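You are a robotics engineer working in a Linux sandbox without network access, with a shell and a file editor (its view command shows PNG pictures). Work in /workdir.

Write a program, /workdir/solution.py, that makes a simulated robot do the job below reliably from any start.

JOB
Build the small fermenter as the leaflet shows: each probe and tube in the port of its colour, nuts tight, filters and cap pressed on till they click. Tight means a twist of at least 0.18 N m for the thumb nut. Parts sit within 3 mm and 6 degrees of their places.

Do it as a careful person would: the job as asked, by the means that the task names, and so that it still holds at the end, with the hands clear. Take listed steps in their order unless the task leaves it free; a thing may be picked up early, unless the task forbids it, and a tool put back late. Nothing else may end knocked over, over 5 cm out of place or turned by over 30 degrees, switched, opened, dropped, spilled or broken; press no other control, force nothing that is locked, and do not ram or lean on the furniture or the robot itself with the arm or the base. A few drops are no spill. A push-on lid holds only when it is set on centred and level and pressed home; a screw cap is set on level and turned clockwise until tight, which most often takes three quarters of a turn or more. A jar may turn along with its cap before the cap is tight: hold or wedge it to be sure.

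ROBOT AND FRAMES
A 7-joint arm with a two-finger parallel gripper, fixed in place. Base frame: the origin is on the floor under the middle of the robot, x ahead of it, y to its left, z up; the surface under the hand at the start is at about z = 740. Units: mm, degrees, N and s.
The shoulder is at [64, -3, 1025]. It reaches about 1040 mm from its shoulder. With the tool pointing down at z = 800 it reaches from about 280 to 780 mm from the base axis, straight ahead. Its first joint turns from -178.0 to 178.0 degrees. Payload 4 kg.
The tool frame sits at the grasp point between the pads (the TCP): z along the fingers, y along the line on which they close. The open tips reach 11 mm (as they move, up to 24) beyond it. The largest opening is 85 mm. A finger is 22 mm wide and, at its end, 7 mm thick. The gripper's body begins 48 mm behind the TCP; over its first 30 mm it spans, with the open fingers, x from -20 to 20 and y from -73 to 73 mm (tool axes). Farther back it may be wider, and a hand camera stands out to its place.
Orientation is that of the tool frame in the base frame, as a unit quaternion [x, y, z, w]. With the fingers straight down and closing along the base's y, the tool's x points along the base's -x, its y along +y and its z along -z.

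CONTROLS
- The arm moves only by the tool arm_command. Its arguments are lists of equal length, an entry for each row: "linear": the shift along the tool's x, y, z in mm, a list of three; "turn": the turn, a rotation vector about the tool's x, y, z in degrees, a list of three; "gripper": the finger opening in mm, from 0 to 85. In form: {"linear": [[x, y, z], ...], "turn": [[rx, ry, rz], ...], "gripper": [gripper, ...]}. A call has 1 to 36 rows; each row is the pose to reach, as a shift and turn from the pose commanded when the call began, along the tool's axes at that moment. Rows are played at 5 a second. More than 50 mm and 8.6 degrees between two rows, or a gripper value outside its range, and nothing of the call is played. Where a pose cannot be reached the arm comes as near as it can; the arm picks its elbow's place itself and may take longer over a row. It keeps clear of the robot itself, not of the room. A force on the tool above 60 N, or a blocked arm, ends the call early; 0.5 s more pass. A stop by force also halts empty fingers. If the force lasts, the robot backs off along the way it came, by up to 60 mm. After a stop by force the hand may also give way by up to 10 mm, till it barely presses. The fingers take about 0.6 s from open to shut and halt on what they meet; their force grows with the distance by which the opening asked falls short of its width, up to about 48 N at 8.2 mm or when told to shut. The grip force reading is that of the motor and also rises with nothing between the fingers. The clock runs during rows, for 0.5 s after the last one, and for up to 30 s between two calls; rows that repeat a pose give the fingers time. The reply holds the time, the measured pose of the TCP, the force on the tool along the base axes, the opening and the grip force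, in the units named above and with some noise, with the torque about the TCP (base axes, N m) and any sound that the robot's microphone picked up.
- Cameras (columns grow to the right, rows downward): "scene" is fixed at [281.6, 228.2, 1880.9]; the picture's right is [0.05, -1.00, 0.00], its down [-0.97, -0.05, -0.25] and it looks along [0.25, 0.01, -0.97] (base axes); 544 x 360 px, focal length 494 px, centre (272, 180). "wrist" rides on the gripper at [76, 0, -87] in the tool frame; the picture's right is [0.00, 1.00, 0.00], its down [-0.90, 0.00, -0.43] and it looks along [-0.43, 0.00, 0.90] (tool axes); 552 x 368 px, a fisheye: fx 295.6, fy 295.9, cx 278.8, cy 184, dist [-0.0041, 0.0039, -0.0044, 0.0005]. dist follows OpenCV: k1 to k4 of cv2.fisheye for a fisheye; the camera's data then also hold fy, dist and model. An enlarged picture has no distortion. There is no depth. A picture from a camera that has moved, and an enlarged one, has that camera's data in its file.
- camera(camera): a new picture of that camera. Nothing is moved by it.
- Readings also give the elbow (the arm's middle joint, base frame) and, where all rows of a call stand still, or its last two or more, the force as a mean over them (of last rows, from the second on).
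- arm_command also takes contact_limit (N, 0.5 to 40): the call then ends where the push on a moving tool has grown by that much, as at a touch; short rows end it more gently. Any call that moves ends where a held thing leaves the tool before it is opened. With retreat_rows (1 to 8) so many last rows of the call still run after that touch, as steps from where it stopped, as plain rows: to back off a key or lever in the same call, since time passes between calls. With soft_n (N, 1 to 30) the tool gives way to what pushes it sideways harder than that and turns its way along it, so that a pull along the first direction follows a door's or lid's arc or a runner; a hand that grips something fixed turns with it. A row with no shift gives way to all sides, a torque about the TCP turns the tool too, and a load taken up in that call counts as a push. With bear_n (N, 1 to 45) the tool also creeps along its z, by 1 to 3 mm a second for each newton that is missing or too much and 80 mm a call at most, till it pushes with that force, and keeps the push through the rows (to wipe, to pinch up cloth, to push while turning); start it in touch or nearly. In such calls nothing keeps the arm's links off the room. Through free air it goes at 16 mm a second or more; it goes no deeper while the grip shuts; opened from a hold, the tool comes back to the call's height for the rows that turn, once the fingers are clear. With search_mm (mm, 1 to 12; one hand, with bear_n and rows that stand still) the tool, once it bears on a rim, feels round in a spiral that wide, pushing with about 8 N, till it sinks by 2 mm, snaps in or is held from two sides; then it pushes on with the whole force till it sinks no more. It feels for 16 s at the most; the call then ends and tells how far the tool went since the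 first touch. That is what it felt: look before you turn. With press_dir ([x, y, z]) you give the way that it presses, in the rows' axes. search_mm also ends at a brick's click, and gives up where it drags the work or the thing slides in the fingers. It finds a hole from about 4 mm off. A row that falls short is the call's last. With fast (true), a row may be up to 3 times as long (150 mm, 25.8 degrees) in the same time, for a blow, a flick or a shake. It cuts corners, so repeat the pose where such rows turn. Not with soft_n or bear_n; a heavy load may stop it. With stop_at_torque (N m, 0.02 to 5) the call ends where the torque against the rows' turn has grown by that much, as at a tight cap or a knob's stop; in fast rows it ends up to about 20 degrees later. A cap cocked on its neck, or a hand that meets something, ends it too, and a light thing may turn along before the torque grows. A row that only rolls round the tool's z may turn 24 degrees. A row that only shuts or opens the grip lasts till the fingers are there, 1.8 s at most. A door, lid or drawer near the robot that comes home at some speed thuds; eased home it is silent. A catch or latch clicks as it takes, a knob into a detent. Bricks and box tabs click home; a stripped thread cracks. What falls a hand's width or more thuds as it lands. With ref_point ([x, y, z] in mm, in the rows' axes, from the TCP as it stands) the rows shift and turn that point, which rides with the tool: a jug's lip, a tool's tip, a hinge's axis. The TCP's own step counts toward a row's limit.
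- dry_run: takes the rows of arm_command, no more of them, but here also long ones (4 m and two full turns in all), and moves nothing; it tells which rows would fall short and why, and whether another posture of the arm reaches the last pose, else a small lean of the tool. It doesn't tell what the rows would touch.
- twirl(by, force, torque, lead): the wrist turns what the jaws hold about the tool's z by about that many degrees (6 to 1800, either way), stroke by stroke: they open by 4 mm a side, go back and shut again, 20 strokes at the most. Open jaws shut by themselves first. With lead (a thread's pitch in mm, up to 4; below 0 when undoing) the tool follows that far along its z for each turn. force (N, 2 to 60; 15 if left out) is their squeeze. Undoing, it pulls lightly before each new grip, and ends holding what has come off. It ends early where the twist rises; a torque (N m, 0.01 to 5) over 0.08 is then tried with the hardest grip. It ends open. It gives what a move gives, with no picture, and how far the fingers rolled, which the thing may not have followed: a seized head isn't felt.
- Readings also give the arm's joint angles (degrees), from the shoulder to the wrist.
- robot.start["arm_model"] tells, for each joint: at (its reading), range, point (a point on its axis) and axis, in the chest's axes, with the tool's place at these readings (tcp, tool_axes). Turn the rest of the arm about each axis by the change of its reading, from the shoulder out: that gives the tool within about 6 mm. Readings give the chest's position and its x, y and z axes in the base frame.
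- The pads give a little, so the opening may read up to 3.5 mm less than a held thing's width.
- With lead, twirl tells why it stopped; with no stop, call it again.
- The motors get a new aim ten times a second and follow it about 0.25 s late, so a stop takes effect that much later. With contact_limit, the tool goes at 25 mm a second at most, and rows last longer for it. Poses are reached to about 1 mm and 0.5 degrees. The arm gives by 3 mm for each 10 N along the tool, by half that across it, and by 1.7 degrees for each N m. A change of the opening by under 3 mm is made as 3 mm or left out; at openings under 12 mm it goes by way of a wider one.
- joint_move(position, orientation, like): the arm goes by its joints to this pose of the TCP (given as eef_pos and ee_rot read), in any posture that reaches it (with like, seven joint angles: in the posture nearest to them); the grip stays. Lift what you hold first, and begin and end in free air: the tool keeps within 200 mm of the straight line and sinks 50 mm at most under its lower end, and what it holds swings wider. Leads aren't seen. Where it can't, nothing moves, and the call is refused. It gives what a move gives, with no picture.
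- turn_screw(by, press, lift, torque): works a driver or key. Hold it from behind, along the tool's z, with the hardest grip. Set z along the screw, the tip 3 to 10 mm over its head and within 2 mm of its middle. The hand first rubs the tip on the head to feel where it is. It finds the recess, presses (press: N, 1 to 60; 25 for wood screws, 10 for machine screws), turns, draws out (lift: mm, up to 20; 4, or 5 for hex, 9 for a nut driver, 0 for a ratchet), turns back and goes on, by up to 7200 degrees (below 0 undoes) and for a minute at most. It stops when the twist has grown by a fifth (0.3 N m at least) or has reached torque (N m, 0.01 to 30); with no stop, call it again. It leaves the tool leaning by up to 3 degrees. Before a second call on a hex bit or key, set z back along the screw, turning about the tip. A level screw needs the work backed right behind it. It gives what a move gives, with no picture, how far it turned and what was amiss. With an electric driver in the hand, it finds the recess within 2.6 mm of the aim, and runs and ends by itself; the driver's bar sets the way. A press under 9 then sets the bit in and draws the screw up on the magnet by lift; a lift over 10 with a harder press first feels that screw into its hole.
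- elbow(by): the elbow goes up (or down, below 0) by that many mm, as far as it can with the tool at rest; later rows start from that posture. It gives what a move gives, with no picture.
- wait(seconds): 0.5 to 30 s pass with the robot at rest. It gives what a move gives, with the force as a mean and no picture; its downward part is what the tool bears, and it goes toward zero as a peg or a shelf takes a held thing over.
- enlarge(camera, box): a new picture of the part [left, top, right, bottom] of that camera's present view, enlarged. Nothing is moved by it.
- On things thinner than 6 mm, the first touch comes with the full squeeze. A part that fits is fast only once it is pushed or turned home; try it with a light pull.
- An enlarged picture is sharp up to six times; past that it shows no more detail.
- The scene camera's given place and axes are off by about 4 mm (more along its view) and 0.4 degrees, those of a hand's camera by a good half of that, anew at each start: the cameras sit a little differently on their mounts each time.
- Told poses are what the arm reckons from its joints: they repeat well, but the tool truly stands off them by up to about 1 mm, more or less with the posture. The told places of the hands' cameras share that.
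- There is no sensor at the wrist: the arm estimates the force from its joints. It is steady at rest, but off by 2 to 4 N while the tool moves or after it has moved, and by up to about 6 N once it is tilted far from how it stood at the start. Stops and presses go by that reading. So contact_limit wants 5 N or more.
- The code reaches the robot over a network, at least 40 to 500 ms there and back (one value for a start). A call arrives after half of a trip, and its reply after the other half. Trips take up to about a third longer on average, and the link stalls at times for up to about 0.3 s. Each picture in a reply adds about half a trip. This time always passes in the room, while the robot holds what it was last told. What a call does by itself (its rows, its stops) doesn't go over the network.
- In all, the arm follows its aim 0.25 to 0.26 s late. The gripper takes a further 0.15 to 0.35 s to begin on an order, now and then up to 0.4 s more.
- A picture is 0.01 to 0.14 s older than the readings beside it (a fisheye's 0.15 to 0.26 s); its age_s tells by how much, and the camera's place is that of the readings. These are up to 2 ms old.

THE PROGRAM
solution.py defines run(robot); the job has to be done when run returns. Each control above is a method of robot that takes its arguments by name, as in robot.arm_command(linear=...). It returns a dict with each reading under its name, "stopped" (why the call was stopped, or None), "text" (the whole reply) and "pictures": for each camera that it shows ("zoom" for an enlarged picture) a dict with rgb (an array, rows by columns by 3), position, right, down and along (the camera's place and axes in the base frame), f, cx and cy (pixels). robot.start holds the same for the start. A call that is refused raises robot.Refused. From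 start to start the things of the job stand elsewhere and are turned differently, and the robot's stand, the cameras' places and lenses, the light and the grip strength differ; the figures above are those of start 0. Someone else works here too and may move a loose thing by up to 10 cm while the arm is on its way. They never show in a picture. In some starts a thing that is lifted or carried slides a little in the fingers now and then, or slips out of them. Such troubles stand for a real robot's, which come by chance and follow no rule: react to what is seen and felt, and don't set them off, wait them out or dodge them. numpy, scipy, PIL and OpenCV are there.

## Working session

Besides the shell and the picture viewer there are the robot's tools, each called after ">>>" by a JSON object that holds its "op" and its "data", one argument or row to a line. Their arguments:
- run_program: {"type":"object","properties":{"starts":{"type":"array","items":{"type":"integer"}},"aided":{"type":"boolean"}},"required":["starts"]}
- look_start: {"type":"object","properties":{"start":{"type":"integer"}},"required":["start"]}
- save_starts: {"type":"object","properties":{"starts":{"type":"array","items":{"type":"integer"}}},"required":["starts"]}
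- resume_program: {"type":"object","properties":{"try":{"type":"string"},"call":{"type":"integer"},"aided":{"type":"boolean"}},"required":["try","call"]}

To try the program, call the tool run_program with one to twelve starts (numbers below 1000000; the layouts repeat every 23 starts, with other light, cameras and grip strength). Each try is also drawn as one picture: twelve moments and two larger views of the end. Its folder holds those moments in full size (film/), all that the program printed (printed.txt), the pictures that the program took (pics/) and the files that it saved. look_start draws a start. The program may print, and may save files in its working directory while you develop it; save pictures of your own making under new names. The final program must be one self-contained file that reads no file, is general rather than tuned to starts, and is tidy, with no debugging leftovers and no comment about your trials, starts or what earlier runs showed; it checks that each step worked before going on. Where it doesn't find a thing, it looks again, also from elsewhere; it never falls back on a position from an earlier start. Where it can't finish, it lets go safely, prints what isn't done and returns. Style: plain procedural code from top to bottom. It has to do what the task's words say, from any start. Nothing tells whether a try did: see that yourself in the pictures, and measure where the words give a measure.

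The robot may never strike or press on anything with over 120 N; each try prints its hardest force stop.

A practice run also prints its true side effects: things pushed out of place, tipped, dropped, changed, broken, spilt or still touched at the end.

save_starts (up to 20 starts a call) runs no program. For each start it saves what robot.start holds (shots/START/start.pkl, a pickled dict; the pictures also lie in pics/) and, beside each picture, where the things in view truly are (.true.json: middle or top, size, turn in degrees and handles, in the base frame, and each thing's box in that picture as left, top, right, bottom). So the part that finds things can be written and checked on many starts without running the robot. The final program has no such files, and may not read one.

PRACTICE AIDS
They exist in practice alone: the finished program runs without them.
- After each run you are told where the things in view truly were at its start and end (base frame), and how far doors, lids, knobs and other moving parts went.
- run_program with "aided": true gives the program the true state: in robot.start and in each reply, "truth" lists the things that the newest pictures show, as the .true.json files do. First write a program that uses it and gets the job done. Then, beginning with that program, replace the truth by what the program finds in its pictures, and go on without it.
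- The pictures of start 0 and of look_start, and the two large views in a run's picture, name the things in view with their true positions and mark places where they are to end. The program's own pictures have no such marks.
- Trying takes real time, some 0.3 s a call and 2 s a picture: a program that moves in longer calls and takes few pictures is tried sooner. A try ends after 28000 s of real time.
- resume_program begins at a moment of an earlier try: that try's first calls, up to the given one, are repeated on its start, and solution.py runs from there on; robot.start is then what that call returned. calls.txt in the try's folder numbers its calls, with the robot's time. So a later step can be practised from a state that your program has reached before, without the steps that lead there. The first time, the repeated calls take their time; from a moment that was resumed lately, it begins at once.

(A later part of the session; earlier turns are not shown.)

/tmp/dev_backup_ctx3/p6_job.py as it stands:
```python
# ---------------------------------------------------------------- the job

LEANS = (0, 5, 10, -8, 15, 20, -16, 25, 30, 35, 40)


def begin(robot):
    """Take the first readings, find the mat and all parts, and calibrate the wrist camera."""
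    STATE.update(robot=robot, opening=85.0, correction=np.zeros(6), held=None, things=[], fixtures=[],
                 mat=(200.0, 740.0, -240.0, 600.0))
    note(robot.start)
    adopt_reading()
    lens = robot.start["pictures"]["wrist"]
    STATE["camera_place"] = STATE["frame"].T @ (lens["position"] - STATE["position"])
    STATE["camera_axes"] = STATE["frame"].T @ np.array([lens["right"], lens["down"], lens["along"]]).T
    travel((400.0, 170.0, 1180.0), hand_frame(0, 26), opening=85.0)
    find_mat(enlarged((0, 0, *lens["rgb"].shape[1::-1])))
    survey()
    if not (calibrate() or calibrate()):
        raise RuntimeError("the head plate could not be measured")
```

```bash
cd /workdir; cat dev/p4_close.py dev/p5_hand.py
```

```text
# ---------------------------------------------------------------- what stands where

def things(kind=None, where=("loose", "fitted")):
    return [t for t in STATE["things"] if t["where"] in where and kind in (None, t["kind"])]


def the(kind):
    return things(kind, ("loose", "held", "fitted"))[0]


def at(thing, offset):
    """A place given in a thing's own axes; for the vessel and the plate, x points to the triangle."""
    return thing["foot"] + thing["frame"] @ np.asarray(offset, float)


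def yaw_of(thing):
    return bearing(thing["frame"][:, 0])


def columns_of(thing):
    """Upright tubes that together hold a thing."""
    kind = thing["kind"]
    if kind == "vessel":
        tubes = [((0, 0, 12), 0, 85), ((0, 0, 40), 0, 11), ((0, 0, 105), 50, 66)]
        tubes += [(polar(STUD_CIRCLE, a, 136), 0, 4) for a in STUDS]
    elif kind == "gasket":
        tubes = [((0, 0, 5), 52, 67)]
    else:
        tubes = [((0, 0, 13), 0, 22)] if kind == "impeller" else []
        tubes += [(polar(PORT_CIRCLE, a, 16), 0, 12) for a in PORTS.values()] if kind == "plate" else []
        widest = 0
        for r, z in SHAPES[kind]["outer"][::-1]:
            if r > widest:
                tubes, widest = tubes + [((0, 0, z), 0, r)], r
    return [(*at(thing, top)[:2], inner, outer, at(thing, top)[2]) for top, inner, outer in tubes]


def obstacles(but=None):
    return STATE["fixtures"] + [c for thing in things() if thing is not but for c in columns_of(thing)]


# ---------------------------------------------------------------- measuring things from near by

SLIDING = np.eye(6)[[0, 1]]
SLIDING_AND_TURNING = np.eye(6)[[0, 1, 5]]
SLIDING_AND_TIPPING = np.eye(6)[[0, 1, 3, 4]]
KEYED = {"plate": 360, "vessel": 360, "impeller": 60}


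def triangle(foot, frame, base, z):
    corners = [foot + frame @ corner for corner in ((base, 10, z), (base, -10, z), (base + 14, 0, z))]
    return np.vstack([segment(corners[i - 1], corners[i], 0.7) for i in range(3)])


def keyed_edges(kind, foot, frame):
    """The edges that tell how a thing is turned."""
    axis = frame[:, 2]
    if kind == "plate":
        edges = [circle(foot + frame @ polar(STUD_CIRCLE, a, 10), 4.7, axis, 0.7) for a in STUDS]
        edges += [circle(foot + frame @ polar(PORT_CIRCLE, a, z), r, axis, 2.5) for a in PORTS.values()
                  for r, z in ((8.5, 16), (12.05, 15.5))]
        return np.vstack(edges + [triangle(foot, frame, 63.5, 10)])
    if kind == "vessel":
        edges = [circle(foot + frame @ polar(STUD_CIRCLE, a, z), r, axis, 0.7) for a in STUDS
                 for r, z in ((2.8, 136), (4, 134.8))]
        return np.vstack(edges + [triangle(foot, frame, 65.2, 12.2)])
    return np.vstack([segment(foot + frame @ spin(a) @ (13, side, 13), foot + frame @ spin(a) @ (22, side, 13))
                      for a in range(0, 360, 60) for side in (-0.8, 0.8)])


def seen_edges(kind, foot, frame, pic, others=()):
    """A part's edges as this picture would show them, with the hand and other things in the way."""
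    eye, shape = pic["position"], SHAPES[kind]
    edges = outline(shape, foot, frame[:, 2], eye)
    if kind in KEYED:
        edges = np.vstack([edges, unhidden(keyed_edges(kind, foot, frame), eye, [(shape, foot, frame[:, 2])])])
    if kind in RACK and the(kind)["where"] == "loose":
        edges = edges[edges[:, 2] > TABLE + RACK_TOP]
    edges = unhidden(edges, eye, [(SHAPES[t["kind"]], t["foot"], t["frame"][:, 2]) for t in others])
    if len(edges) and (kind != pic["held"] or radius_of(kind) > 30):
        edges = edges[sample(fingers_mask(pic), project(pic, edges[:, :3])) > 0.5]
    return edges


def model_of(kind, pic, others=()):
    return lambda foot, frame: seen_edges(kind, foot, frame, pic, others)


def neighbours(thing, pic):
    """The things that may hide part of this one in a picture."""
    sight = unit(pic["position"] - thing["foot"])
    near = []
    for other in things(where=("loose", "held", "fitted")):
        offset = at(other, (0, 0, height_of(other["kind"]) / 2)) - thing["foot"]
        if other is not thing and np.linalg.norm(np.cross(offset, sight)) < radius_of(thing["kind"]) + 100:
            near.append(other)
    return near


def colour_share(pic, kind, foot, frame):
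    """How much of a part's face has the colour that it should have."""
    if "patch" not in SHAPES[kind]:
        return 1.0
    inner, outer, z, colour = SHAPES[kind]["patch"]
    points = np.vstack([circle(foot + z * frame[:, 2], r, frame[:, 2]) for r in np.linspace(inner, outer, 4)[1:]])
    points = in_view(pic, points)[:, :3]
    return float(colour_match(sample(pic["rgb"], project(pic, points)), colour).mean()) if len(points) else 0.0


def best_yaw(pic, kind, foot):
    blur = max(1.0, 1.2 * pixels_per_mm(pic, foot))
    return max(np.arange(0, KEYED[kind], 1.5), key=lambda a: agreement(pic, keyed_edges(kind, foot, spin(a)), blur))


def measure(thing, pic, reach, turned=False):
    """Fit a thing that stands upright at its known height. Returns its foot, its frame and the agreement."""
    kind, foot, frame = thing["kind"], thing["foot"], spin(yaw_of(thing))
    model = model_of(kind, pic, neighbours(thing, pic))
    if kind in RACK:
        return fit(pic, model, foot, frame, SLIDING_AND_TIPPING, [4, 4, 0.2, 0.2], reach)
    if kind not in KEYED:
        return fit(pic, model, foot, frame, SLIDING, [5, 5], reach)
    if turned:
        foot = fit(pic, lambda f, r: outline(SHAPES[kind], f, UP, pic["position"]), foot, frame, SLIDING, [5, 5], reach)[0]
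        frame, reach = spin(best_yaw(pic, kind, foot)), 3
    return fit(pic, model, foot, frame, SLIDING_AND_TURNING, [5, 5, 5], reach)


def sighted(thing, pic, reach, turned=False):
    """Measure a thing in a picture and, if it is really there, keep its place."""
    foot, frame, score = measure(thing, pic, reach, turned)
    if score < 0.3 or colour_share(pic, thing["kind"], foot, frame) < 0.3:
        return False
    thing.update(foot=foot, frame=frame)
    return True


def snap_of(thing, margin):
    kind = thing["kind"]
    return snap(at(thing, (0, 0, 0.6 * height_of(kind))), max(radius_of(kind), 0.35 * height_of(kind)) + margin)


def nearest_picture(pics, point):
    return min(pics, key=lambda pic: np.linalg.norm(project(pic, point) - np.array(pic["rgb"].shape[1::-1]) * (0.5, 0.42)))


def stand_columns(pic, gasket):
    """Where the rails of the gasket's stand run out under it."""
    points = np.array([at(gasket, polar(r, a)) for r in (36, 42, 47, 71, 76) for a in range(0, 360, 4)])
    rails = colour_match(sample(pic["rgb"], project(pic, points)), "white") > 0.5
    return [(x, y, 0, 2.5, z) for x, y, z in points[rails]]


def survey(swivel=0.0):
    """Look over the whole mat and take stock of all that is not yet fitted."""
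    near, far, right, left = STATE["mat"]
    ys = np.linspace(right + 135, left - 135, 4)
    spots = [(near + 140, y) for y in ys] + [(far - 105, y) for y in ys[::-1]]
    pics = [pic for pic in (look_from_above((x, y, TABLE + 10), 400, 205, swivel) for x, y in spots) if pic]
    STATE["things"] = things(where=("fitted",))
    fitted = [thing["kind"] for thing in things()]
    if len(set(RACK) - set(fitted)) > 1:
        STATE["rack"] = find_rack(pics, [kind for kind in RACK if kind not in fitted and kind != "shaft"])
    origin, yaw = STATE["rack"]
    STATE["things"] += [dict(kind=kind, foot=origin + spin(yaw) @ (*hole, 0), frame=LEVEL, where="loose")
                        for kind, hole in RACK.items() if kind not in fitted]
    STATE["fixtures"] = [(*(origin + spin(yaw) @ (v, u, 0))[:2], 0, 30, TABLE + RACK_TOP)
                         for v in (3, 45) for u in (-75, -37, 0, 37, 75)]
    for kind, count in LOOSE.items():
        for _, foot in candidates(pics, kind, (near - 10, far + 25, right - 10, left + 10), count - fitted.count(kind)):
            thing, pic = dict(kind=kind, foot=foot, frame=LEVEL, where="loose"), nearest_picture(pics, foot)
            STATE["things"].append(thing)
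            sighted(thing, pic, 6, turned=True)
            STATE["fixtures"] += stand_columns(pic, thing) if kind == "gasket" else []


def seek(thing):
    """Look for a thing round the place where it was last seen, from above; true if it is found."""
    kind, (x, y, _) = thing["kind"], thing["foot"]
    pic = look_from_above(at(thing, (0, 0, height_of(kind) / 2)), 330 + radius_of(kind), 150 + radius_of(kind))
    if pic is None or kind in RACK:
        return pic is not None and sighted(thing, snap_of(thing, 25), 15)
    for _, foot in candidates([pic], kind, (x - 125, x + 125, y - 125, y + 125), 2, but=thing):
        guess = dict(thing, foot=foot)
        thing["where"] = "sought"
        found = sighted(guess, snap_of(guess, 15), 8, turned=True)
        thing["where"] = guess["where"]
        if found:
            thing.update(guess)
            return True
    return False


def shift_assembly(base, foot, frame):
    """Move the vessel and all that is fitted to it, so that one of them, the base, gets a new pose."""
    turn, origin = frame @ base["frame"].T, base["foot"]
    for thing in things(where=("fitted",)):
        thing.update(foot=foot + turn @ (thing["foot"] - origin), frame=turn @ thing["frame"])


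def resight(pic):
    """Measure anew where the vessel stands, by itself and its head plate; false if it isn't seen there."""
    vessel = the("vessel")
    edges = np.vstack([seen_edges(t["kind"], t["foot"], t["frame"], pic, neighbours(t, pic))
                       for t in [vessel] + things("plate", ("fitted",))])
    places, directions = (edges[:, :3] - vessel["foot"]) @ vessel["frame"], edges[:, 3:] @ vessel["frame"]
    foot, frame, score = fit(pic, lambda f, r: np.hstack([f + places @ r.T, directions @ r.T]), vessel["foot"],
                             vessel["frame"], SLIDING_AND_TURNING, [4, 4, 2], 4)
    if score < 0.3 or len(edges) < 40:
        return False
    shift_assembly(vessel, foot, frame)
    return True


def find_assembly():
    """Look at the vessel from above; if it isn't where it was, look round for it, from several sides."""
    vessel = the("vessel")
    base = (things("plate", ("fitted",)) + [vessel])[0]
    for swivel in (0, 50, -50, 25):
        pic = look_from_above(at(vessel, (0, 0, 100)), 330 if STATE["held"] else 240, 105, swivel)
        if pic and resight(pic):
            return
        pic = look_from_above(at(vessel, (0, 0, 60)), 400, 220, swivel)
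        foot, frame, score = measure(base, pic, 115, turned=True) if pic else (None, None, 0.0)
        if score > 0.3:
            shift_assembly(base, foot, frame)
    raise RuntimeError("the vessel was not found")


def calibrate():
    """Find how the wrist camera truly sits, from views of the head plate from several sides."""
    plate, views = the("plate"), []
    marks = np.array([polar(STUD_CIRCLE, a, 10) for a in (0, *STUDS)] + [polar(PORT_CIRCLE, a, 16) for a in PORTS.values()])
    for distance, swivel in ((320, 0), (190, 0), (200, 75), (320, 75), (200, -75), (320, -75), (180, 35), (180, -35)):
        pic = look_from_above(at(plate, (0, 0, 10)), distance, 100, swivel)
        if pic is not None:
            foot, frame, score = fit(pic, lambda f, r: keyed_edges("plate", f, r), plate["foot"], plate["frame"],
                                     np.eye(6), [5, 5, 5, 1, 1, 2], 10)
            if score > 0.5:
                views.append((pic, project(pic, foot + marks @ frame.T)))
            else:
                views.clear()
                seek(plate)
    if len(views) < 4:
        return False

    def misfit(x):
        parts = [x[:6] / (2.5, 2.5, 3.5, 0.3, 0.3, 0.3), [(x[8] - TABLE) / 0.7], x[10:] / 0.25]
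        for (pic, uv), slack in zip(views, x[10:].reshape(-1, 3)):
            parts.append((project(corrected(pic, x[:6]), x[6:9] + slack + marks @ spin(x[9]).T) - uv).ravel() / 0.3)
        return np.concatenate(parts)

    best = least_squares(misfit, np.r_[np.zeros(6), plate["foot"], yaw_of(plate), np.zeros(3 * len(views))]).x
    if np.abs(best[10:]).max() > 1.5:
        return False
    STATE["correction"] = best[:6]
    plate.update(foot=np.array([best[6], best[7], TABLE]), frame=spin(best[9]))
    return True


# ---------------------------------------------------------------- choosing a grip

def grip_pose(kind, foot, heading, lean, offset=(0, 0)):
    """The pose of the hand that holds an upright part there; offset shifts the part along the tool's x and y."""
    width, low = GRIPS[kind]
    frame, slope = hand_frame(heading, lean), np.sin(np.radians(lean))
    across = offset[0] - np.clip(25 * slope, -6.5, 6.5)
    crossing = low + 11 * abs(slope) + across * slope
    return foot + crossing * UP - frame @ (across, offset[1], tip_depth(width)), frame


def pose_cost(position, frame, opening, rise, columns, wanted=5.0):
    """How poor a pose is, for the arm there and higher up, and for the room round the hand on its way out."""
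    over = position + rise * UP
    cost = max(awkwardness(position, frame), awkwardness(over, frame))
    if cost == np.inf:
        return cost
    room, top = hand_clearance(position, frame, opening, columns), gate(over, frame, TABLE + 240)
    if room > 0.5 and span(over, top) > 5:
        room = min([room] + [hand_clearance(p, frame, opening, columns) for p in np.linspace(over, top, 6)[1:5]])
    return cost + (max(0.0, wanted - room) / 1.2) ** 2 + max(0.0, 15 - room) / 30 if room > 0.5 else np.inf


def plan_grip(thing, seat, rise, fall=0.0, turn=None):
    """The best way to take a part and bring it to a seat that it enters from rise mm higher; None if there is none.

    With fall, the hand may stay up to that far over the seat. With turn, the part has to arrive turned by so much."""
    kind, columns = thing["kind"], obstacles(but=thing)
    width, low = GRIPS[kind]
    headings = np.arange(0, 360, 10.0)
    takes = yaw_of(thing) + 90 + np.arange(0, 360, 60.0) if kind == "impeller" else headings - (turn or 0)
    offsets = [(0, 0)] if kind in KEYED else [(0, 0), (3.5, 0), (-3.5, 0)]
    offsets = [(0, 59.5), (0, -59.5)] if kind == "gasket" else offsets
    best = dict(cost=np.inf)
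    for lean, offset in itertools.product(LEANS, offsets):
        base = (lean / 14) ** 2 + (0.6 if lean < 0 else 0.0) + (offset[0] / 3) ** 2
        if base >= best["cost"]:
            continue
        taking = np.array([pose_cost(*grip_pose(kind, thing["foot"], h, lean, offset), width + 14,
                                     height_of(kind) - low + HOVER, columns) for h in takes])
        for height in np.arange(0, fall + 1, 3.0):
            if base + taking.min() + height / 8 >= best["cost"]:
                break
            giving = np.array([pose_cost(*grip_pose(kind, seat + height * UP, h, lean, offset), width + 6,
                                         rise - height, columns) for h in headings])
            i, j = (np.argmin(taking), np.argmin(giving)) if turn is None else [np.argmin(taking + giving)] * 2
            cost = base + taking[i] + giving[j] + height / 8
            if cost < best["cost"]:
                best = dict(cost=cost, lean=lean, offset=offset, take=takes[i], give=headings[j], fall=height)
    return best if best["cost"] < np.inf else None


# ---------------------------------------------------------------- taking, holding and letting go

def feel(position, frame=None, limit=8.0, step=4.0):
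    """Move gently to a pose; true if it is reached without meeting anything."""
    return not move(position, frame, step=step, contact_limit=limit)["stopped"]


def set_opening(opening):
    return move(opening=opening)["opening"]


def follow_hand():
    """Keep the place of the held part up with the hand."""
    thing = STATE["held"]
    if thing:
        thing.update(foot=STATE["position"] + STATE["frame"] @ thing["grip"][0], frame=STATE["frame"] @ thing["grip"][1])


def note_grip(thing, foot, frame):
    thing.update(foot=foot, frame=frame, grip=(STATE["frame"].T @ (foot - STATE["position"]), STATE["frame"].T @ frame))


def take(thing, plan):
    """Go over a part, look at it once more, shut the fingers on it and lift it; false if it is not as planned."""
    kind, before, yaw = thing["kind"], thing["foot"], yaw_of(thing)
    width, low = GRIPS[kind]
    position, frame = grip_pose(kind, before, plan["take"], plan["lean"], plan["offset"])
    over = position + (height_of(kind) - low + HOVER) * UP
    travel(over, frame, opening=min(85.0, width + 14))
    if not sighted(thing, snap_of(thing, 14), 10, turned=kind == "impeller"):
        return False
    turned = wrap((yaw_of(thing) - yaw) * 360 / KEYED[kind]) * KEYED[kind] / 360 if kind in KEYED else 0.0
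    if span(before, thing["foot"]) > 7 or abs(turned) > 6:
        return False
    middle = at(thing, (0, 0, low + 8))
    home = (np.r_[middle[:2], thing["foot"][2]], plan["take"] + turned, plan["lean"])
    position, frame = grip_pose(kind, *home, plan["offset"])
    move(position + (height_of(kind) - low + 6) * UP, frame, step=10.0)
    if not feel(position, step=5.0) and STATE["position"][2] > position[2] + 2.5:
        move(over, step=15.0)
        return False
    move(position, rest=1)
    if not width - 4.5 < set_opening(width - 10) < width + 2:
        set_opening(width + 14)
        move(over, step=15.0)
        return False
    STATE["held"] = thing
    thing.update(where="held", home=home)
    note_grip(thing, thing["foot"], thing["frame"])
    thing["grip"][0][1] += plan["offset"][1] - (STATE["frame"].T @ (middle - STATE["position"]))[1]
    move(position + (RACK_TOP + 8 if kind in RACK else 25) * UP, step=8.0)
    return True


def check_load():
    """Measure how the held part now sits between the fingers, where it may have slid; false if it isn't seen there."""
    thing = STATE["held"]
    follow_hand()
    kind = thing["kind"]
    pic = snap(at(thing, (0, 0, height_of(kind) / 2)), max(radius_of(kind), 0.4 * height_of(kind)) + 14)
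    model, (x, y, z) = model_of(kind, pic), STATE["frame"].T
    pinch = STATE["position"] + (tip_depth(GRIPS[kind][0]) - 8) * z
    freedoms = [np.r_[axis, 0, 0, 0] for axis in (x, y, z)]
    freedoms += [np.r_[np.cross(np.radians(axis), thing["foot"] - pinch), axis] for axis in (x, y)]
    freedoms += [np.r_[0, 0, 0, UP]] if kind == "plate" else []
    tipping = 1.0 if kind in RACK else 0.3
    firm = fit(pic, model, thing["foot"], thing["frame"], freedoms, [0.5, 0.5, 0.2, tipping, tipping, 1][:len(freedoms)], 0)
    starts = []
    for angle in np.arange(-20, 21, 2.5):
        turn = Rotation.from_rotvec(angle * y, degrees=True).as_matrix()
        foot, frame = pinch + turn @ (firm[0] - pinch), turn @ firm[1]
        edges = model(foot, frame)
        shift = best_shift(pic, edges, x, z, 11)
        starts.append((agreement(pic, edges + np.r_[shift, 0, 0, 0], 1.5) - abs(angle) / 400, foot + shift, frame))
    slid = fit(pic, model, *max(starts, key=lambda start: start[0])[1:], freedoms, [2, 1, 2, 1, 2, 2][:len(freedoms)], 0)
    foot, frame, score = slid if slid[2] > firm[2] + 0.07 else firm
    if score > 0.3:
        note_grip(thing, foot, frame)
    return score > 0.3


def carrying_pose(foot, heading, lean, yaw=None):
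    """The pose of the hand that puts the held part upright on a place."""
    place, axes = STATE["held"]["grip"]
    frame = hand_frame(heading, lean)
    frame = Rotation.align_vectors([UP], [frame @ axes[:, 2]])[0].as_matrix() @ frame
    if yaw is not None:
        frame = spin(yaw - bearing(frame @ axes[:, 0])) @ frame
    return foot - frame @ place, frame


def let_go(where, foot):
    """Open the fingers a little and draw the hand up, clear of the part."""
    follow_hand()
    thing, STATE["held"] = STATE["held"], None
    width, low = GRIPS[thing["kind"]]
    thing.update(where=where, frame=spin(yaw_of(thing)), foot=foot)
    set_opening(width + 6)
    move(gate(STATE["aim"], STATE["aim_frame"], STATE["aim"][2] + height_of(thing["kind"]) - low + 28), step=10.0, rest=1)


def set_down(foot, heading, lean):
    """Stand the held part on a place and let go of it."""
    rise = HOVER + (RACK_TOP if STATE["held"]["kind"] in RACK else 0)
    travel(*carrying_pose(foot + rise * UP, heading, lean))
    check_load()
    move(*carrying_pose(foot + (rise - 12) * UP, heading, lean), step=8.0)
    feel(*carrying_pose(foot - UP, heading, lean), limit=10.0, step=3.0)
    let_go("loose", foot)


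def free_place(thing):
    """A place near a part that is easy to reach and has plenty of room round it."""
    near, far, right, left = STATE["mat"]
    columns = np.array(obstacles(but=thing))

    def cost(place):
        gap = np.min(np.hypot(columns[:, 0] - place[0], columns[:, 1] - place[1]) - columns[:, 3])
        crowding = max(0.0, 90 - gap) + max(0.0, 200 - span(place, the("vessel")["foot"]))
        return crowding + max(0.0, abs(span(place, SHOULDER) - 490) - 110) + span(place, thing["foot"]) / 20

    places = itertools.product(np.arange(near + 60, far - 90, 15.0), np.arange(right + 80, left - 80, 15.0), [TABLE])
    return np.array(min(places, key=cost))


def put_aside(thing, place, turn=None):
    """Move a loose part to a place from which it is easier to fit; false if it could not be taken."""
    plan = plan_grip(thing, place, HOVER, turn=turn)
    if not plan or not take(thing, plan):
        return False
    set_down(place, plan["give"], plan["lean"])
    return True
```

```bash
cd /workdir; cat dev/p6_job.py dev/hooks.py dev/build.py dev/dl.py
```

```text
# ---------------------------------------------------------------- bringing a part to its seat

def seat_of(step):
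    _, angle, radius, height, _, _ = step
    return at(the("vessel"), polar(radius, angle, height))


def snap_assembly():
    return snap(at(the("vessel"), (0, 0, 115 if things("gasket", ("fitted",)) else 75)), 100)


def find_again(thing, attempt):
    """Look for a part round its last place, or else take stock of the whole mat from another side."""
    if attempt % 3 == 2 or not seek(thing):
        survey((0.0, 35.0, -35.0)[attempt % 3])


def helpful_turn(plate, step, turn, cost):
    """By how much to turn the head plate where it lies, if that eases its way to the vessel; else None."""
    best = (cost - 3, None)
    for part in (50, -50, 90, -90, 140, -140):
        first = plan_grip(plate, plate["foot"], HOVER, turn=part)
        second = first and plan_grip(plate, seat_of(step), step[4] + HOVER, turn=turn - part)
        if second and first["cost"] / 2 + second["cost"] < best[0]:
            best = (first["cost"] / 2 + second["cost"], part)
    return best[1]


def clear_round_vessel():
    """Move aside the parts that the hand could hardly get at once the head plate is on."""
    vessel = the("vessel")
    for thing in things(where=("loose",)):
        if thing["kind"] not in (*RACK, "plate") and span(thing["foot"], vessel["foot"]) < 260:
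            place = free_place(thing)
            STATE["fixtures"] += [(*vessel["foot"][:2], 0, 83, TABLE + 135), (*vessel["foot"][:2], 0, 55, TABLE + 210)]
            plan = plan_grip(thing, place, HOVER)
            del STATE["fixtures"][-2:]
            if (not plan or plan["cost"] > 12) and not put_aside(thing, place) and seek(thing):
                put_aside(thing, free_place(thing))


def fetch(step):
    """Take a loose part for a step and lift it. Returns the plan for its grip."""
    kind, _, _, _, mouth, fall = step
    for attempt in range(8):
        for thing in sorted(things(kind, ("loose",)), key=lambda t: span(t["foot"], SHOULDER)):
            turn = yaw_of(the("vessel")) - yaw_of(thing) if kind == "plate" else None
            plan = plan_grip(thing, seat_of(step), mouth + HOVER, fall, turn)
            if plan:
                break
        cost = plan["cost"] if plan else np.inf
        part = helpful_turn(thing, step, turn, cost) if kind == "plate" and cost > 12 else None
        if part:
            put_aside(thing, thing["foot"], part)
        elif plan:
            if kind == "plate":
                travel(*grip_pose(kind, seat_of(step) + (mouth + HOVER) * UP, plan["give"], plan["lean"]), opening=85.0)
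                resight(snap_assembly())
            if take(thing, plan):
                return plan
        elif kind not in (*RACK, "plate", "gasket"):
            put_aside(thing, free_place(thing))
        find_again(thing, attempt)
    raise RuntimeError("the %s could not be taken" % kind)


def insert(step, plan):
    """Bring the held part over its seat and feel it in, beside the aim too if it jams; true if it went in."""
    kind, mouth, thing = step[0], step[4], STATE["held"]

    def pose(height, aside=np.zeros(3)):
        yaw = yaw_of(the("vessel")) if kind == "plate" else None
        return carrying_pose(seat_of(step) + aside + height * UP, plan["give"], plan["lean"], yaw)

    def height_left():
        follow_hand()
        return thing["foot"][2] - seat_of(step)[2]

    travel(*pose(mouth + HOVER))
    for limit, ring in ((9.0, 0.0), (16.0, 1.4), (16.0, 2.6)):
        check_load()
        if kind != "plate" and not resight(snap_assembly()):
            find_assembly()
            travel(*pose(mouth + HOVER))
        start = mouth + 5
        for aside in [np.zeros(3)] + [polar(ring, a) for a in (0, 180, 60, 240, 120, 300) if ring]:
            move(*pose(start, aside), step=8.0, rest=1)
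            feel(*pose(plan["fall"] or -1.2, aside), limit=limit, step=3.0)
            if height_left() < plan["fall"] + 2.0:
                return True
            start = height_left() + 4
            move(*pose(start, aside), step=3.0)
        move(*pose(mouth + HOVER), step=8.0, rest=2)
    return False


def in_place(thing, pic):
    """Whether a picture shows a fitted part on its seat."""
    kind = thing["kind"]
    foot, frame, score = measure(thing, pic, 2, turned=kind == "impeller")
    return score > 0.3 and span(foot, thing["foot"]) < 2.0 and colour_share(pic, kind, foot, frame) > 0.25


def confirm(thing):
    """Look at a part that has been let go on its seat, from other sides too if need be."""
    if resight(snap_assembly()) and in_place(thing, snap_of(thing, 14)):
        return True
    for swivel in (0, 60, -60):
        pic = look_from_above(at(the("vessel"), (0, 0, 115)), 230, 100, swivel)
        if pic and resight(pic) and in_place(thing, snap_of(thing, 14)):
            return True
    return False


# ---------------------------------------------------------------- tightening and pressing

def plan_strokes(nut, place):
    """The lean, first heading and length of the longest easy clockwise stroke round a nut."""
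    columns, outward, best = obstacles(but=nut), bearing(place - SHOULDER), (-np.inf, None)
    for lean in (0, 6, 9, 12, 15, 18, 21, 25):
        ends = []
        for way in (5, -5):
            angle = 0
            while abs(angle) < 145:
                position, frame = grip_pose("nut", place, outward + angle, lean)
                if stretch(position, frame) > LONGEST_STRETCH - 8 or pose_cost(position, frame, 34, 0, columns, 0) > 12:
                    break
                angle += way
            ends.append(angle - np.sign(way) * 5)
        if ends[0] - ends[1] - 3 * lean > best[0] and ends[0] - ends[1] > 50:
            best = (ends[0] - ends[1] - 3 * lean, (lean, outward + ends[0], ends[0] - ends[1] - 15))
    if best[1] is None:
        raise RuntimeError("a nut is out of reach for turning")
    return best[1]


def twist_about(place):
    """The torque on the hand about the upright line through a place."""
    reading = move(rest=2)
    return float((reading["moment"] + np.cross(STATE["position"] - place, reading["force"]) / 1000)[2])


def tighten(nut):
    """Turn a nut down stroke by stroke, until it has twice in a row resisted with more than the twist asked for."""
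    width, low = GRIPS["nut"]
    lean, heading, stroke = plan_strokes(nut, nut["foot"] + (1 - low) * UP)
    position, frame = grip_pose("nut", nut["foot"] + 20 * UP, heading - stroke / 2, lean)
    travel(gate(position, frame, position[2]), frame, opening=width + 8)
    if not resight(snap_assembly()):
        raise RuntimeError("the vessel was not seen before a nut was turned")
    place = nut["foot"] + (1 - low) * UP
    if not feel(*grip_pose("nut", place, heading - stroke / 2, lean)):
        move(*grip_pose("nut", place, heading - stroke / 2, lean))
    behind, turned, resisted = stroke / 2, 0.0, 0
    while resisted < 2 and turned < 1.7 * 360 * THREAD_RUN / PITCH:
        turn_about(place, behind, -PITCH * behind / 360)
        set_opening(width - 10)
        if turn_about(place, -stroke, PITCH * stroke / 360, stop_at_torque=0.25)["stopped"]:
            turn_about(place, -15)
        twist = twist_about(place)
        set_opening(width + 8)
        twist -= twist_about(place)
        resisted = resisted + 1 if twist > TIGHT else 0
        behind = (heading - bearing(STATE["aim_frame"][:, 0]) + 20) % 360 - 20
        turned += max(behind, 30)
        move(*grip_pose("nut", place + PITCH * (stroke / 2 - behind) / 360 * UP, heading - behind, lean))
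    move(gate(STATE["aim"], STATE["aim_frame"], STATE["aim"][2] + 35), step=10.0, rest=1)
    nut["foot"] = nut["foot"] - THREAD_RUN * UP
    if resisted < 2 or not confirm(nut):
        raise RuntimeError("a nut did not come tight on the head plate")


def clicked():
    return "snap" in STATE["heard"] or "click" in STATE["heard"]


def press_home(thing):
    """Press a cap or a filter down with the finger tips, harder and harder, till it clicks."""
    face, opening = PUSH_ON[thing["kind"]]
    columns, poses = obstacles(but=thing), []
    for lean, heading in itertools.product((0, 6, 10, 14, 20), range(0, 360, 15)):
        frame = hand_frame(heading, lean)
        offset = face * UP - frame @ (-11 if lean else 0, 0, tip_depth(opening))
        poses.append((pose_cost(thing["foot"] + offset, frame, opening, HOVER, columns) + (lean / 8) ** 2, offset, frame))
    for cost, offset, frame in sorted(poses, key=lambda pose: pose[0])[:3]:
        if clicked() or cost == np.inf:
            break
        travel(thing["foot"] + offset + HOVER * UP, frame, opening=opening)
        resight(snap_assembly())
        position = thing["foot"] + offset
        move(position + 9 * UP, step=8.0)
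        feel(position - UP, step=3.0)
        free = STATE["reading"]["force"][2] - 4
        for depth in np.arange(3.0, 22.0, 2.0):
            if clicked() or STATE["reading"]["stopped"] and depth > 3 or STATE["reading"]["force"][2] - free > 50:
                break
            move(position - depth * UP, step=1.0, rest=1)
        move(position + (HOVER + 15) * UP, step=6.0, rest=1)
    thing["foot"] = thing["foot"] - UP
    if not clicked():
        raise RuntimeError("the %s did not click" % thing["kind"])


# ---------------------------------------------------------------- the job

def lose_load():
    """Note that the part has left the fingers; it is to be sought under the place where that happened."""
    follow_hand()
    thing, STATE["held"] = STATE["held"], None
    thing.update(where="loose", foot=np.r_[thing["foot"][:2], floor_of(thing["kind"])], frame=spin(yaw_of(thing)))
    return thing


def install(step):
    """Do one step of the leaflet, anew if the part is lost on the way or won't go in."""
    for attempt in range(5):
        try:
            if step[0] == "plate":
                clear_round_vessel()
            plan = fetch(step)
            thing, STATE["heard"] = STATE["held"], ""
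            if not insert(step, plan):
                set_down(*thing["home"])
                find_assembly()
                continue
        except LookupError:
            find_again(lose_load(), attempt)
            continue
        let_go("fitted", seat_of(step))
        if not confirm(thing):
            print("The %s went in by feel but was not made out on its seat." % step[0])
        if step[0] == "nut":
            tighten(thing)
        if step[0] in PUSH_ON:
            press_home(thing)
        return
    raise RuntimeError("the %s could not be fitted" % step[0])


def begin(robot):
    """Take the first readings, find the mat and all parts, and calibrate the wrist camera."""
    STATE.update(robot=robot, opening=85.0, correction=np.zeros(6), held=None, things=[], fixtures=[], heard="",
                 mat=(200.0, 740.0, -240.0, 600.0), aim=np.zeros(3), park=(np.array([400.0, 170.0, 1180.0]), hand_frame(0, 26)))
    note(robot.start)
    lens = robot.start["pictures"]["wrist"]
    STATE["camera_place"] = STATE["frame"].T @ (lens["position"] - STATE["position"])
    STATE["camera_axes"] = STATE["frame"].T @ np.array([lens["right"], lens["down"], lens["along"]]).T
    travel(*STATE["park"], opening=85.0)
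    find_mat(enlarged((0, 0, *lens["rgb"].shape[1::-1])))
    survey()
    if not (calibrate() or calibrate()):
        raise RuntimeError("the head plate could not be measured")
    the("vessel")["where"] = "fitted"
    find_assembly()


def withdraw():
    """Put back what is still held, and take the hand away."""
    try:
        if STATE["held"]:
            set_down(*STATE["held"]["home"])
        travel(*STATE["park"])
    except (LookupError, RuntimeError, STATE["robot"].Refused) as trouble:
        print("The hand could not be cleared away:", trouble)


def run(robot):
    left = list(STEPS)
    try:
        begin(robot)
        while left:
            install(left[0])
            left.pop(0)
    except (RuntimeError, robot.Refused) as trouble:
        print("Stopped, as %s. Not done: %s." % (trouble, ", ".join(step[0] for step in left)))
    withdraw()
# ================= dev hooks =================
import pickle,time,base64,zlib
np.set_printoptions(legacy='1.25',suppress=True,linewidth=200,precision=2)
DEV=dict(calls=CALL0,n=0,log=open('log.txt','w'))
def log(*a):
    print('[%d t%.0f w%.0f]'%(DEV['calls'],STATE['reading']['clock'] if 'reading' in STATE else 0,time.time()%10000),*a,file=DEV['log'],flush=True)
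def tilt(F): return np.degrees(F[:2,2])
class Spy:
    def __init__(s,r): s._r=r;s.Refused=r.Refused;s.start=r.start
    def __getattr__(s,name):
        f=getattr(s._r,name)
        def g(**k):
            DEV['calls']+=1
            try: r=f(**k)
            except s._r.Refused as e:
                DEV['calls']-=1;log('REFUSED',name,str(e)[:300]);raise
            ex={a:b for a,b in k.items() if a not in('linear','turn','gripper','position','orientation','like','box','camera')}
            txt=[l for l in r['text'].split('\n') if l and l.split(':')[0] not in('clock','eef_pos','ee_rot','force','moment','opening','grip_force','joint angles','elbow','chest position','chest axes','mean force') and not l.startswith('joints allow')]
            if r.get('truth'): DEV['truth']=r['truth']
            if name!='enlarge' and (ex or r['stopped'] or r.get('heard') or VERBOSE):
                log('   ',name,ex,'pos',np.array(r['eef_pos']),'F',r['force'],'M',r.get('moment'),'op',r['opening'],' | '.join(txt)[:400])
            return r
        return g
_fit=fit
def fit(pic,model,foot,frame,*a,**k):
    f,F,s=_fit(pic,model,foot,frame,*a,**k)
    DEV['n']+=1;n=DEV['calls']
    im=pic['rgb'].copy()
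    for u in project(pic,model(f,F)[:,:3])-.5:
        if abs(u).max()<5000:cv2.circle(im,(int(u[0]*8),int(u[1]*8)),5,(255,0,255),-1,cv2.LINE_AA,3)
    cv2.imwrite('f%03d_%03d.jpg'%(n,DEV['n']),im[...,::-1],[1,92])
    log('  fit f%03d_%03d'%(n,DEV['n']),f,'d',f-foot,'tilt',tilt(F),'yaw %.1f s %.2f'%(bearing(F[:,0]),s))
    return f,F,s
_enl=enlarged
def enlarged(box):
    p=_enl(box)
    q=dict(p,rgb=cv2.imencode('.jpg',p['rgb'],[1,97])[1],tcp=STATE['position'],F=STATE['frame'],things=STATE['things'],white=STATE.get('white'),corr=STATE['correction'],truth=DEV.get('truth'))
    pickle.dump(q,open('q%03d.pkl'%DEV['calls'],'wb'));return p
def checkpoint(name):
    pickle.dump((DEV['calls'],{k:v for k,v in STATE.items() if k not in('robot','reading')},{k:(v if k!='rgb' else v*0) for k,v in STATE['robot'].start['pictures']['wrist'].items()}),open('ck_%s.pkl'%name.replace(' ','_'),'wb'));log('== checkpoint',name)
def restore(robot):
    _,st,lens=pickle.loads(zlib.decompress(base64.b64decode(RESUME)))
    STATE.update(st);STATE['robot']=robot;STATE.setdefault('heard','');STATE.setdefault('park',(np.array([400.0, 170.0, 1180.0]), hand_frame(0, 26)));note(robot.start)
    robot.start=dict(robot.start,pictures={'wrist':lens})
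def traced(name,show=lambda r:r):
    f=globals()[name]
    def g(*a,**k):
        t=time.time();r=f(*a,**k);log(name,*[x['kind'] if isinstance(x,dict) and 'kind' in x else x for x in a if isinstance(x,str) or isinstance(x,dict) and 'kind' in x],'->',show(r),'%.1fs'%(time.time()-t));return r
    globals()[name]=g
traced('plan_grip',lambda r:r and {k:(round(float(v),1) if k!='offset' else v) for k,v in r.items()})
traced('resight');traced('confirm');traced('insert');traced('in_place');traced('twist_about',lambda r:round(r,3));traced('plan_strokes');traced('helpful_turn');traced('put_aside');traced('find_assembly')
traced('take');traced('seek')
traced('calibrate',lambda r:(r,STATE['correction']))
traced('check_load',lambda r:(r,STATE['held']['grip'][0],Rotation.from_matrix(STATE['held']['grip'][1]).apply([0,0,1])*57.3))
traced('survey',lambda r:[(t['kind'],t['foot'][:2].round()) for t in STATE['things']])

_install,_begin,_run=install,begin,run
def install(step):
    i=STEPS.index(step)
    if i<STATE.get('done',0): return
    log('==== step',i,step[0]);_install(step);STATE['done']=i+1;checkpoint('%02d'%i)
    if STOP==i: raise RuntimeError('dev stop')
def begin(robot):
    if RESUME: restore(robot)
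    else: _begin(robot);checkpoint('begun')
STOP=None
def run(robot):
    try: _run(Spy(robot))
    except BaseException:
        import traceback;log(traceback.format_exc());raise
    log('END')
"""build.py [exp.py] [checkpoint.pkl] : dev build.  build.py final : clean build"""
import sys,glob,pickle,base64,zlib
src=''.join(open(f).read() for f in sorted(glob.glob('/workdir/dev/p[0-9]_*.py')))
a=sys.argv[1:]
if a!=['final']:
    ck=[x for x in a if x.endswith('.pkl')];ex=[x for x in a if x.endswith('.py')]
    n=pickle.load(open(ck[0],'rb'))[0] if ck else 0
    n+=sum(int(x) for x in a if x.lstrip('-').isdigit())
    src+='\nCALL0=%d\nVERBOSE=%d\nRESUME=%r\n'%(n,'v' in a,base64.b64encode(zlib.compress(open(ck[0],'rb').read())).decode() if ck else None)
    src+=open('/workdir/dev/hooks.py').read()+''.join(open(x).read() for x in ex)
    if ck: print("resume at call",n)
open('/workdir/solution.py','w').write(src.rstrip('\n')+'\n')
compile(src,'solution.py','exec')
import pickle,glob,sys,time
sys.path.insert(0,'/workdir/dev')
from pk import sheet
for f in sorted(glob.glob('/workdir/dev/p[0-9]_*.py')): exec(compile(open(f).read(),f,'exec'))
np.set_printoptions(legacy='1.25',suppress=True,linewidth=200,precision=2)
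STARTS=[0,1,2,3,4,5,6,7,11,13,16,19]
def load(n):
    mat,pics,truths,sp=pickle.load(open('/workdir/data/s%d.pkl'%n,'rb'))
    T={}
    for p in pics: p.update(opening=85,held=None)
    for t in truths:
        for x in (t['things'] if isinstance(t,dict) else t or []): T[(x['name'],tuple(x['centre']))]=x
    return mat,pics,list(T.values())
def draw(pic,edges,up=2,im=None,col=(255,0,255)):
    im=cv2.resize(pic['rgb'],None,fx=up,fy=up,interpolation=cv2.INTER_CUBIC) if im is None else im
    for u in project(pic,edges[:,:3])*up-.5:
        if abs(u).max()<5000:cv2.circle(im,(int(u[0]*8),int(u[1]*8)),6,col,-1,cv2.LINE_AA,3)
    return im
STATE['camera_place']=np.array([75.65,0,-87.87]);STATE['camera_axes']=np.array([[0,1,0],[-.9028,0,-.4302],[-.4302,0,.9028]]).T
def q(run,n):
    p=pickle.load(open(glob.glob('/workdir/runs/%03d_*/q%03d.pkl'%(run,n))[0],'rb'));p['rgb']=cv2.imdecode(p['rgb'],1);return p
def use(p):
    STATE.update(things=p['things'],white=p['white'],position=p['tcp'],frame=p['F'],correction=p['corr'])
```

```bash
cd /workdir; python dev/build.py && wc -l solution.py
```

```text
1489 solution.py
```

>>> {"op": "run_program", "data": {
  "starts": [0,1],
  "aided": true
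}}

```text
start 0: the program ran to its end; ended at 1383 s after 705 calls; force stops 0; side effects: none; picture: runs/023_start0/film.png
truly, at the start (base frame, mm): fermenter vessel middle [603.0, 162.0, 808.0], turned -96.0 degrees; stirrer shaft middle [669.0, -58.0, 812.0], turned -92.0 degrees; impeller middle [421.0, 414.0, 749.0], turned 115.0 degrees; impeller middle [579.0, -166.0, 749.0], turned -56.0 degrees; spacer sleeve middle [412.0, 135.0, 750.0], turned -161.0 degrees; gasket ring middle [557.0, -37.0, 754.0], turned -96.0 degrees; head plate middle [619.0, 414.0, 756.0], turned 38.0 degrees; air sparger middle [720.0, 12.0, 811.0], turned -92.0 degrees; harvest tube middle [670.0, -10.0, 803.0], turned -92.0 degrees; acidity probe middle [717.0, -35.0, 801.0], turned -92.0 degrees; oxygen probe middle [716.0, -83.0, 801.0], turned -92.0 degrees; temperature probe middle [715.0, -131.0, 801.0], turned -92.0 degrees; exhaust condenser middle [667.0, -106.0, 793.0], turned -92.0 degrees; stirrer motor middle [632.0, 705.0, 776.0], turned 111.0 degrees; thumb nut middle [398.0, 190.0, 747.0], turned 23.0 degrees; thumb nut middle [480.0, 622.0, 747.0], turned 14.0 degrees
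truly, at the end (base frame, mm): fermenter vessel middle [603.0, 161.0, 808.0], turned -96.0 degrees; head plate middle [603.0, 160.0, 866.0], turned -96.0 degrees; air sparger middle [720.0, 12.0, 811.0], turned -92.0 degrees; harvest tube middle [670.0, -10.0, 803.0], turned -92.0 degrees; acidity probe middle [718.0, -35.0, 801.0], turned -92.0 degrees; oxygen probe middle [619.0, 126.0, 847.0], turned -72.0 degrees; temperature probe middle [625.0, 189.0, 847.0], turned -2.0 degrees; exhaust condenser middle [667.0, -106.0, 793.0], turned -92.0 degrees; stirrer motor middle [632.0, 705.0, 776.0], turned 111.0 degrees; thumb nut middle [552.0, 110.0, 867.0], turned -24.0 degrees; thumb nut middle [563.0, 220.0, 867.0], turned -42.0 degrees; thumb nut middle [675.0, 153.0, 867.0], turned 142.0 degrees; air filter middle [459.0, 494.0, 753.0], turned 14.0 degrees; exhaust filter middle [566.0, 627.0, 753.0], turned 78.0 degrees
Stopped, as the vessel was not found. Not done: red probe, condenser, harvest tube, sparger, motor, cap, white filter, blue filter.

start 1: the program ran to its end; ended at 1244 s after 765 calls; force stops 0; side effects: none; picture: runs/023_start1/film.png
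truly, at the start (base frame, mm): fermenter vessel middle [593.0, 179.0, 808.0], turned 99.0 degrees; stirrer shaft middle [690.0, -128.0, 812.0], turned -95.0 degrees; impeller middle [432.0, 305.0, 749.0], turned -60.0 degrees; impeller middle [423.0, 150.0, 749.0], turned 142.0 degrees; spacer sleeve middle [459.0, 36.0, 750.0], turned 81.0 degrees; gasket ring middle [483.0, -87.0, 754.0], turned -91.0 degrees; head plate middle [652.0, 420.0, 756.0], turned -85.0 degrees; air sparger middle [745.0, -61.0, 811.0], turned -95.0 degrees; harvest tube middle [694.0, -80.0, 803.0], turned -95.0 degrees; acidity probe middle [740.0, -108.0, 801.0], turned -95.0 degrees; oxygen probe middle [736.0, -156.0, 801.0], turned -95.0 degrees; temperature probe middle [732.0, -204.0, 801.0], turned -95.0 degrees; exhaust condenser middle [686.0, -176.0, 793.0], turned -95.0 degrees; stirrer motor middle [735.0, 239.0, 776.0], turned -3.0 degrees; thumb nut middle [326.0, 176.0, 747.0], turned 179.0 degrees; thumb nut middle [361.0, 351.0, 747.0], turned 109.0 degrees
truly, at the end (base frame, mm): fermenter vessel middle [593.0, 179.0, 808.0], turned 99.0 degrees; stirrer shaft middle [593.0, 179.0, 823.0], turned -15.0 degrees; head plate middle [593.0, 179.0, 866.0], turned 98.0 degrees; air sparger middle [745.0, -61.0, 811.0], turned -95.0 degrees; harvest tube middle [694.0, -80.0, 803.0], turned -95.0 degrees; acidity probe middle [740.0, -108.0, 801.0], turned -95.0 degrees; oxygen probe middle [736.0, -156.0, 801.0], turned -95.0 degrees; temperature probe middle [732.0, -204.0, 801.0], turned -95.0 degrees; exhaust condenser middle [686.0, -176.0, 793.0], turned -95.0 degrees; stirrer motor middle [735.0, 239.0, 776.0], turned -3.0 degrees; thumb nut middle [630.0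, 241.0, 867.0], turned -165.0 degrees; thumb nut middle [522.0, 168.0, 867.0], turned 59.0 degrees; thumb nut middle [546.0, 543.0, 747.0], turned 31.0 degrees; air filter middle [465.0, 504.0, 753.0], turned 78.0 degrees; exhaust filter middle [517.0, 352.0, 753.0], turned -92.0 degrees; tube cap middle [357.0, 37.0, 749.0], turned 23.0 degrees
Stopped, as a nut did not come tight on the head plate. Not done: nut, nut, purple probe, yellow probe, red probe, condenser, harvest tube, sparger, motor, cap, white filter, blue filter.
```

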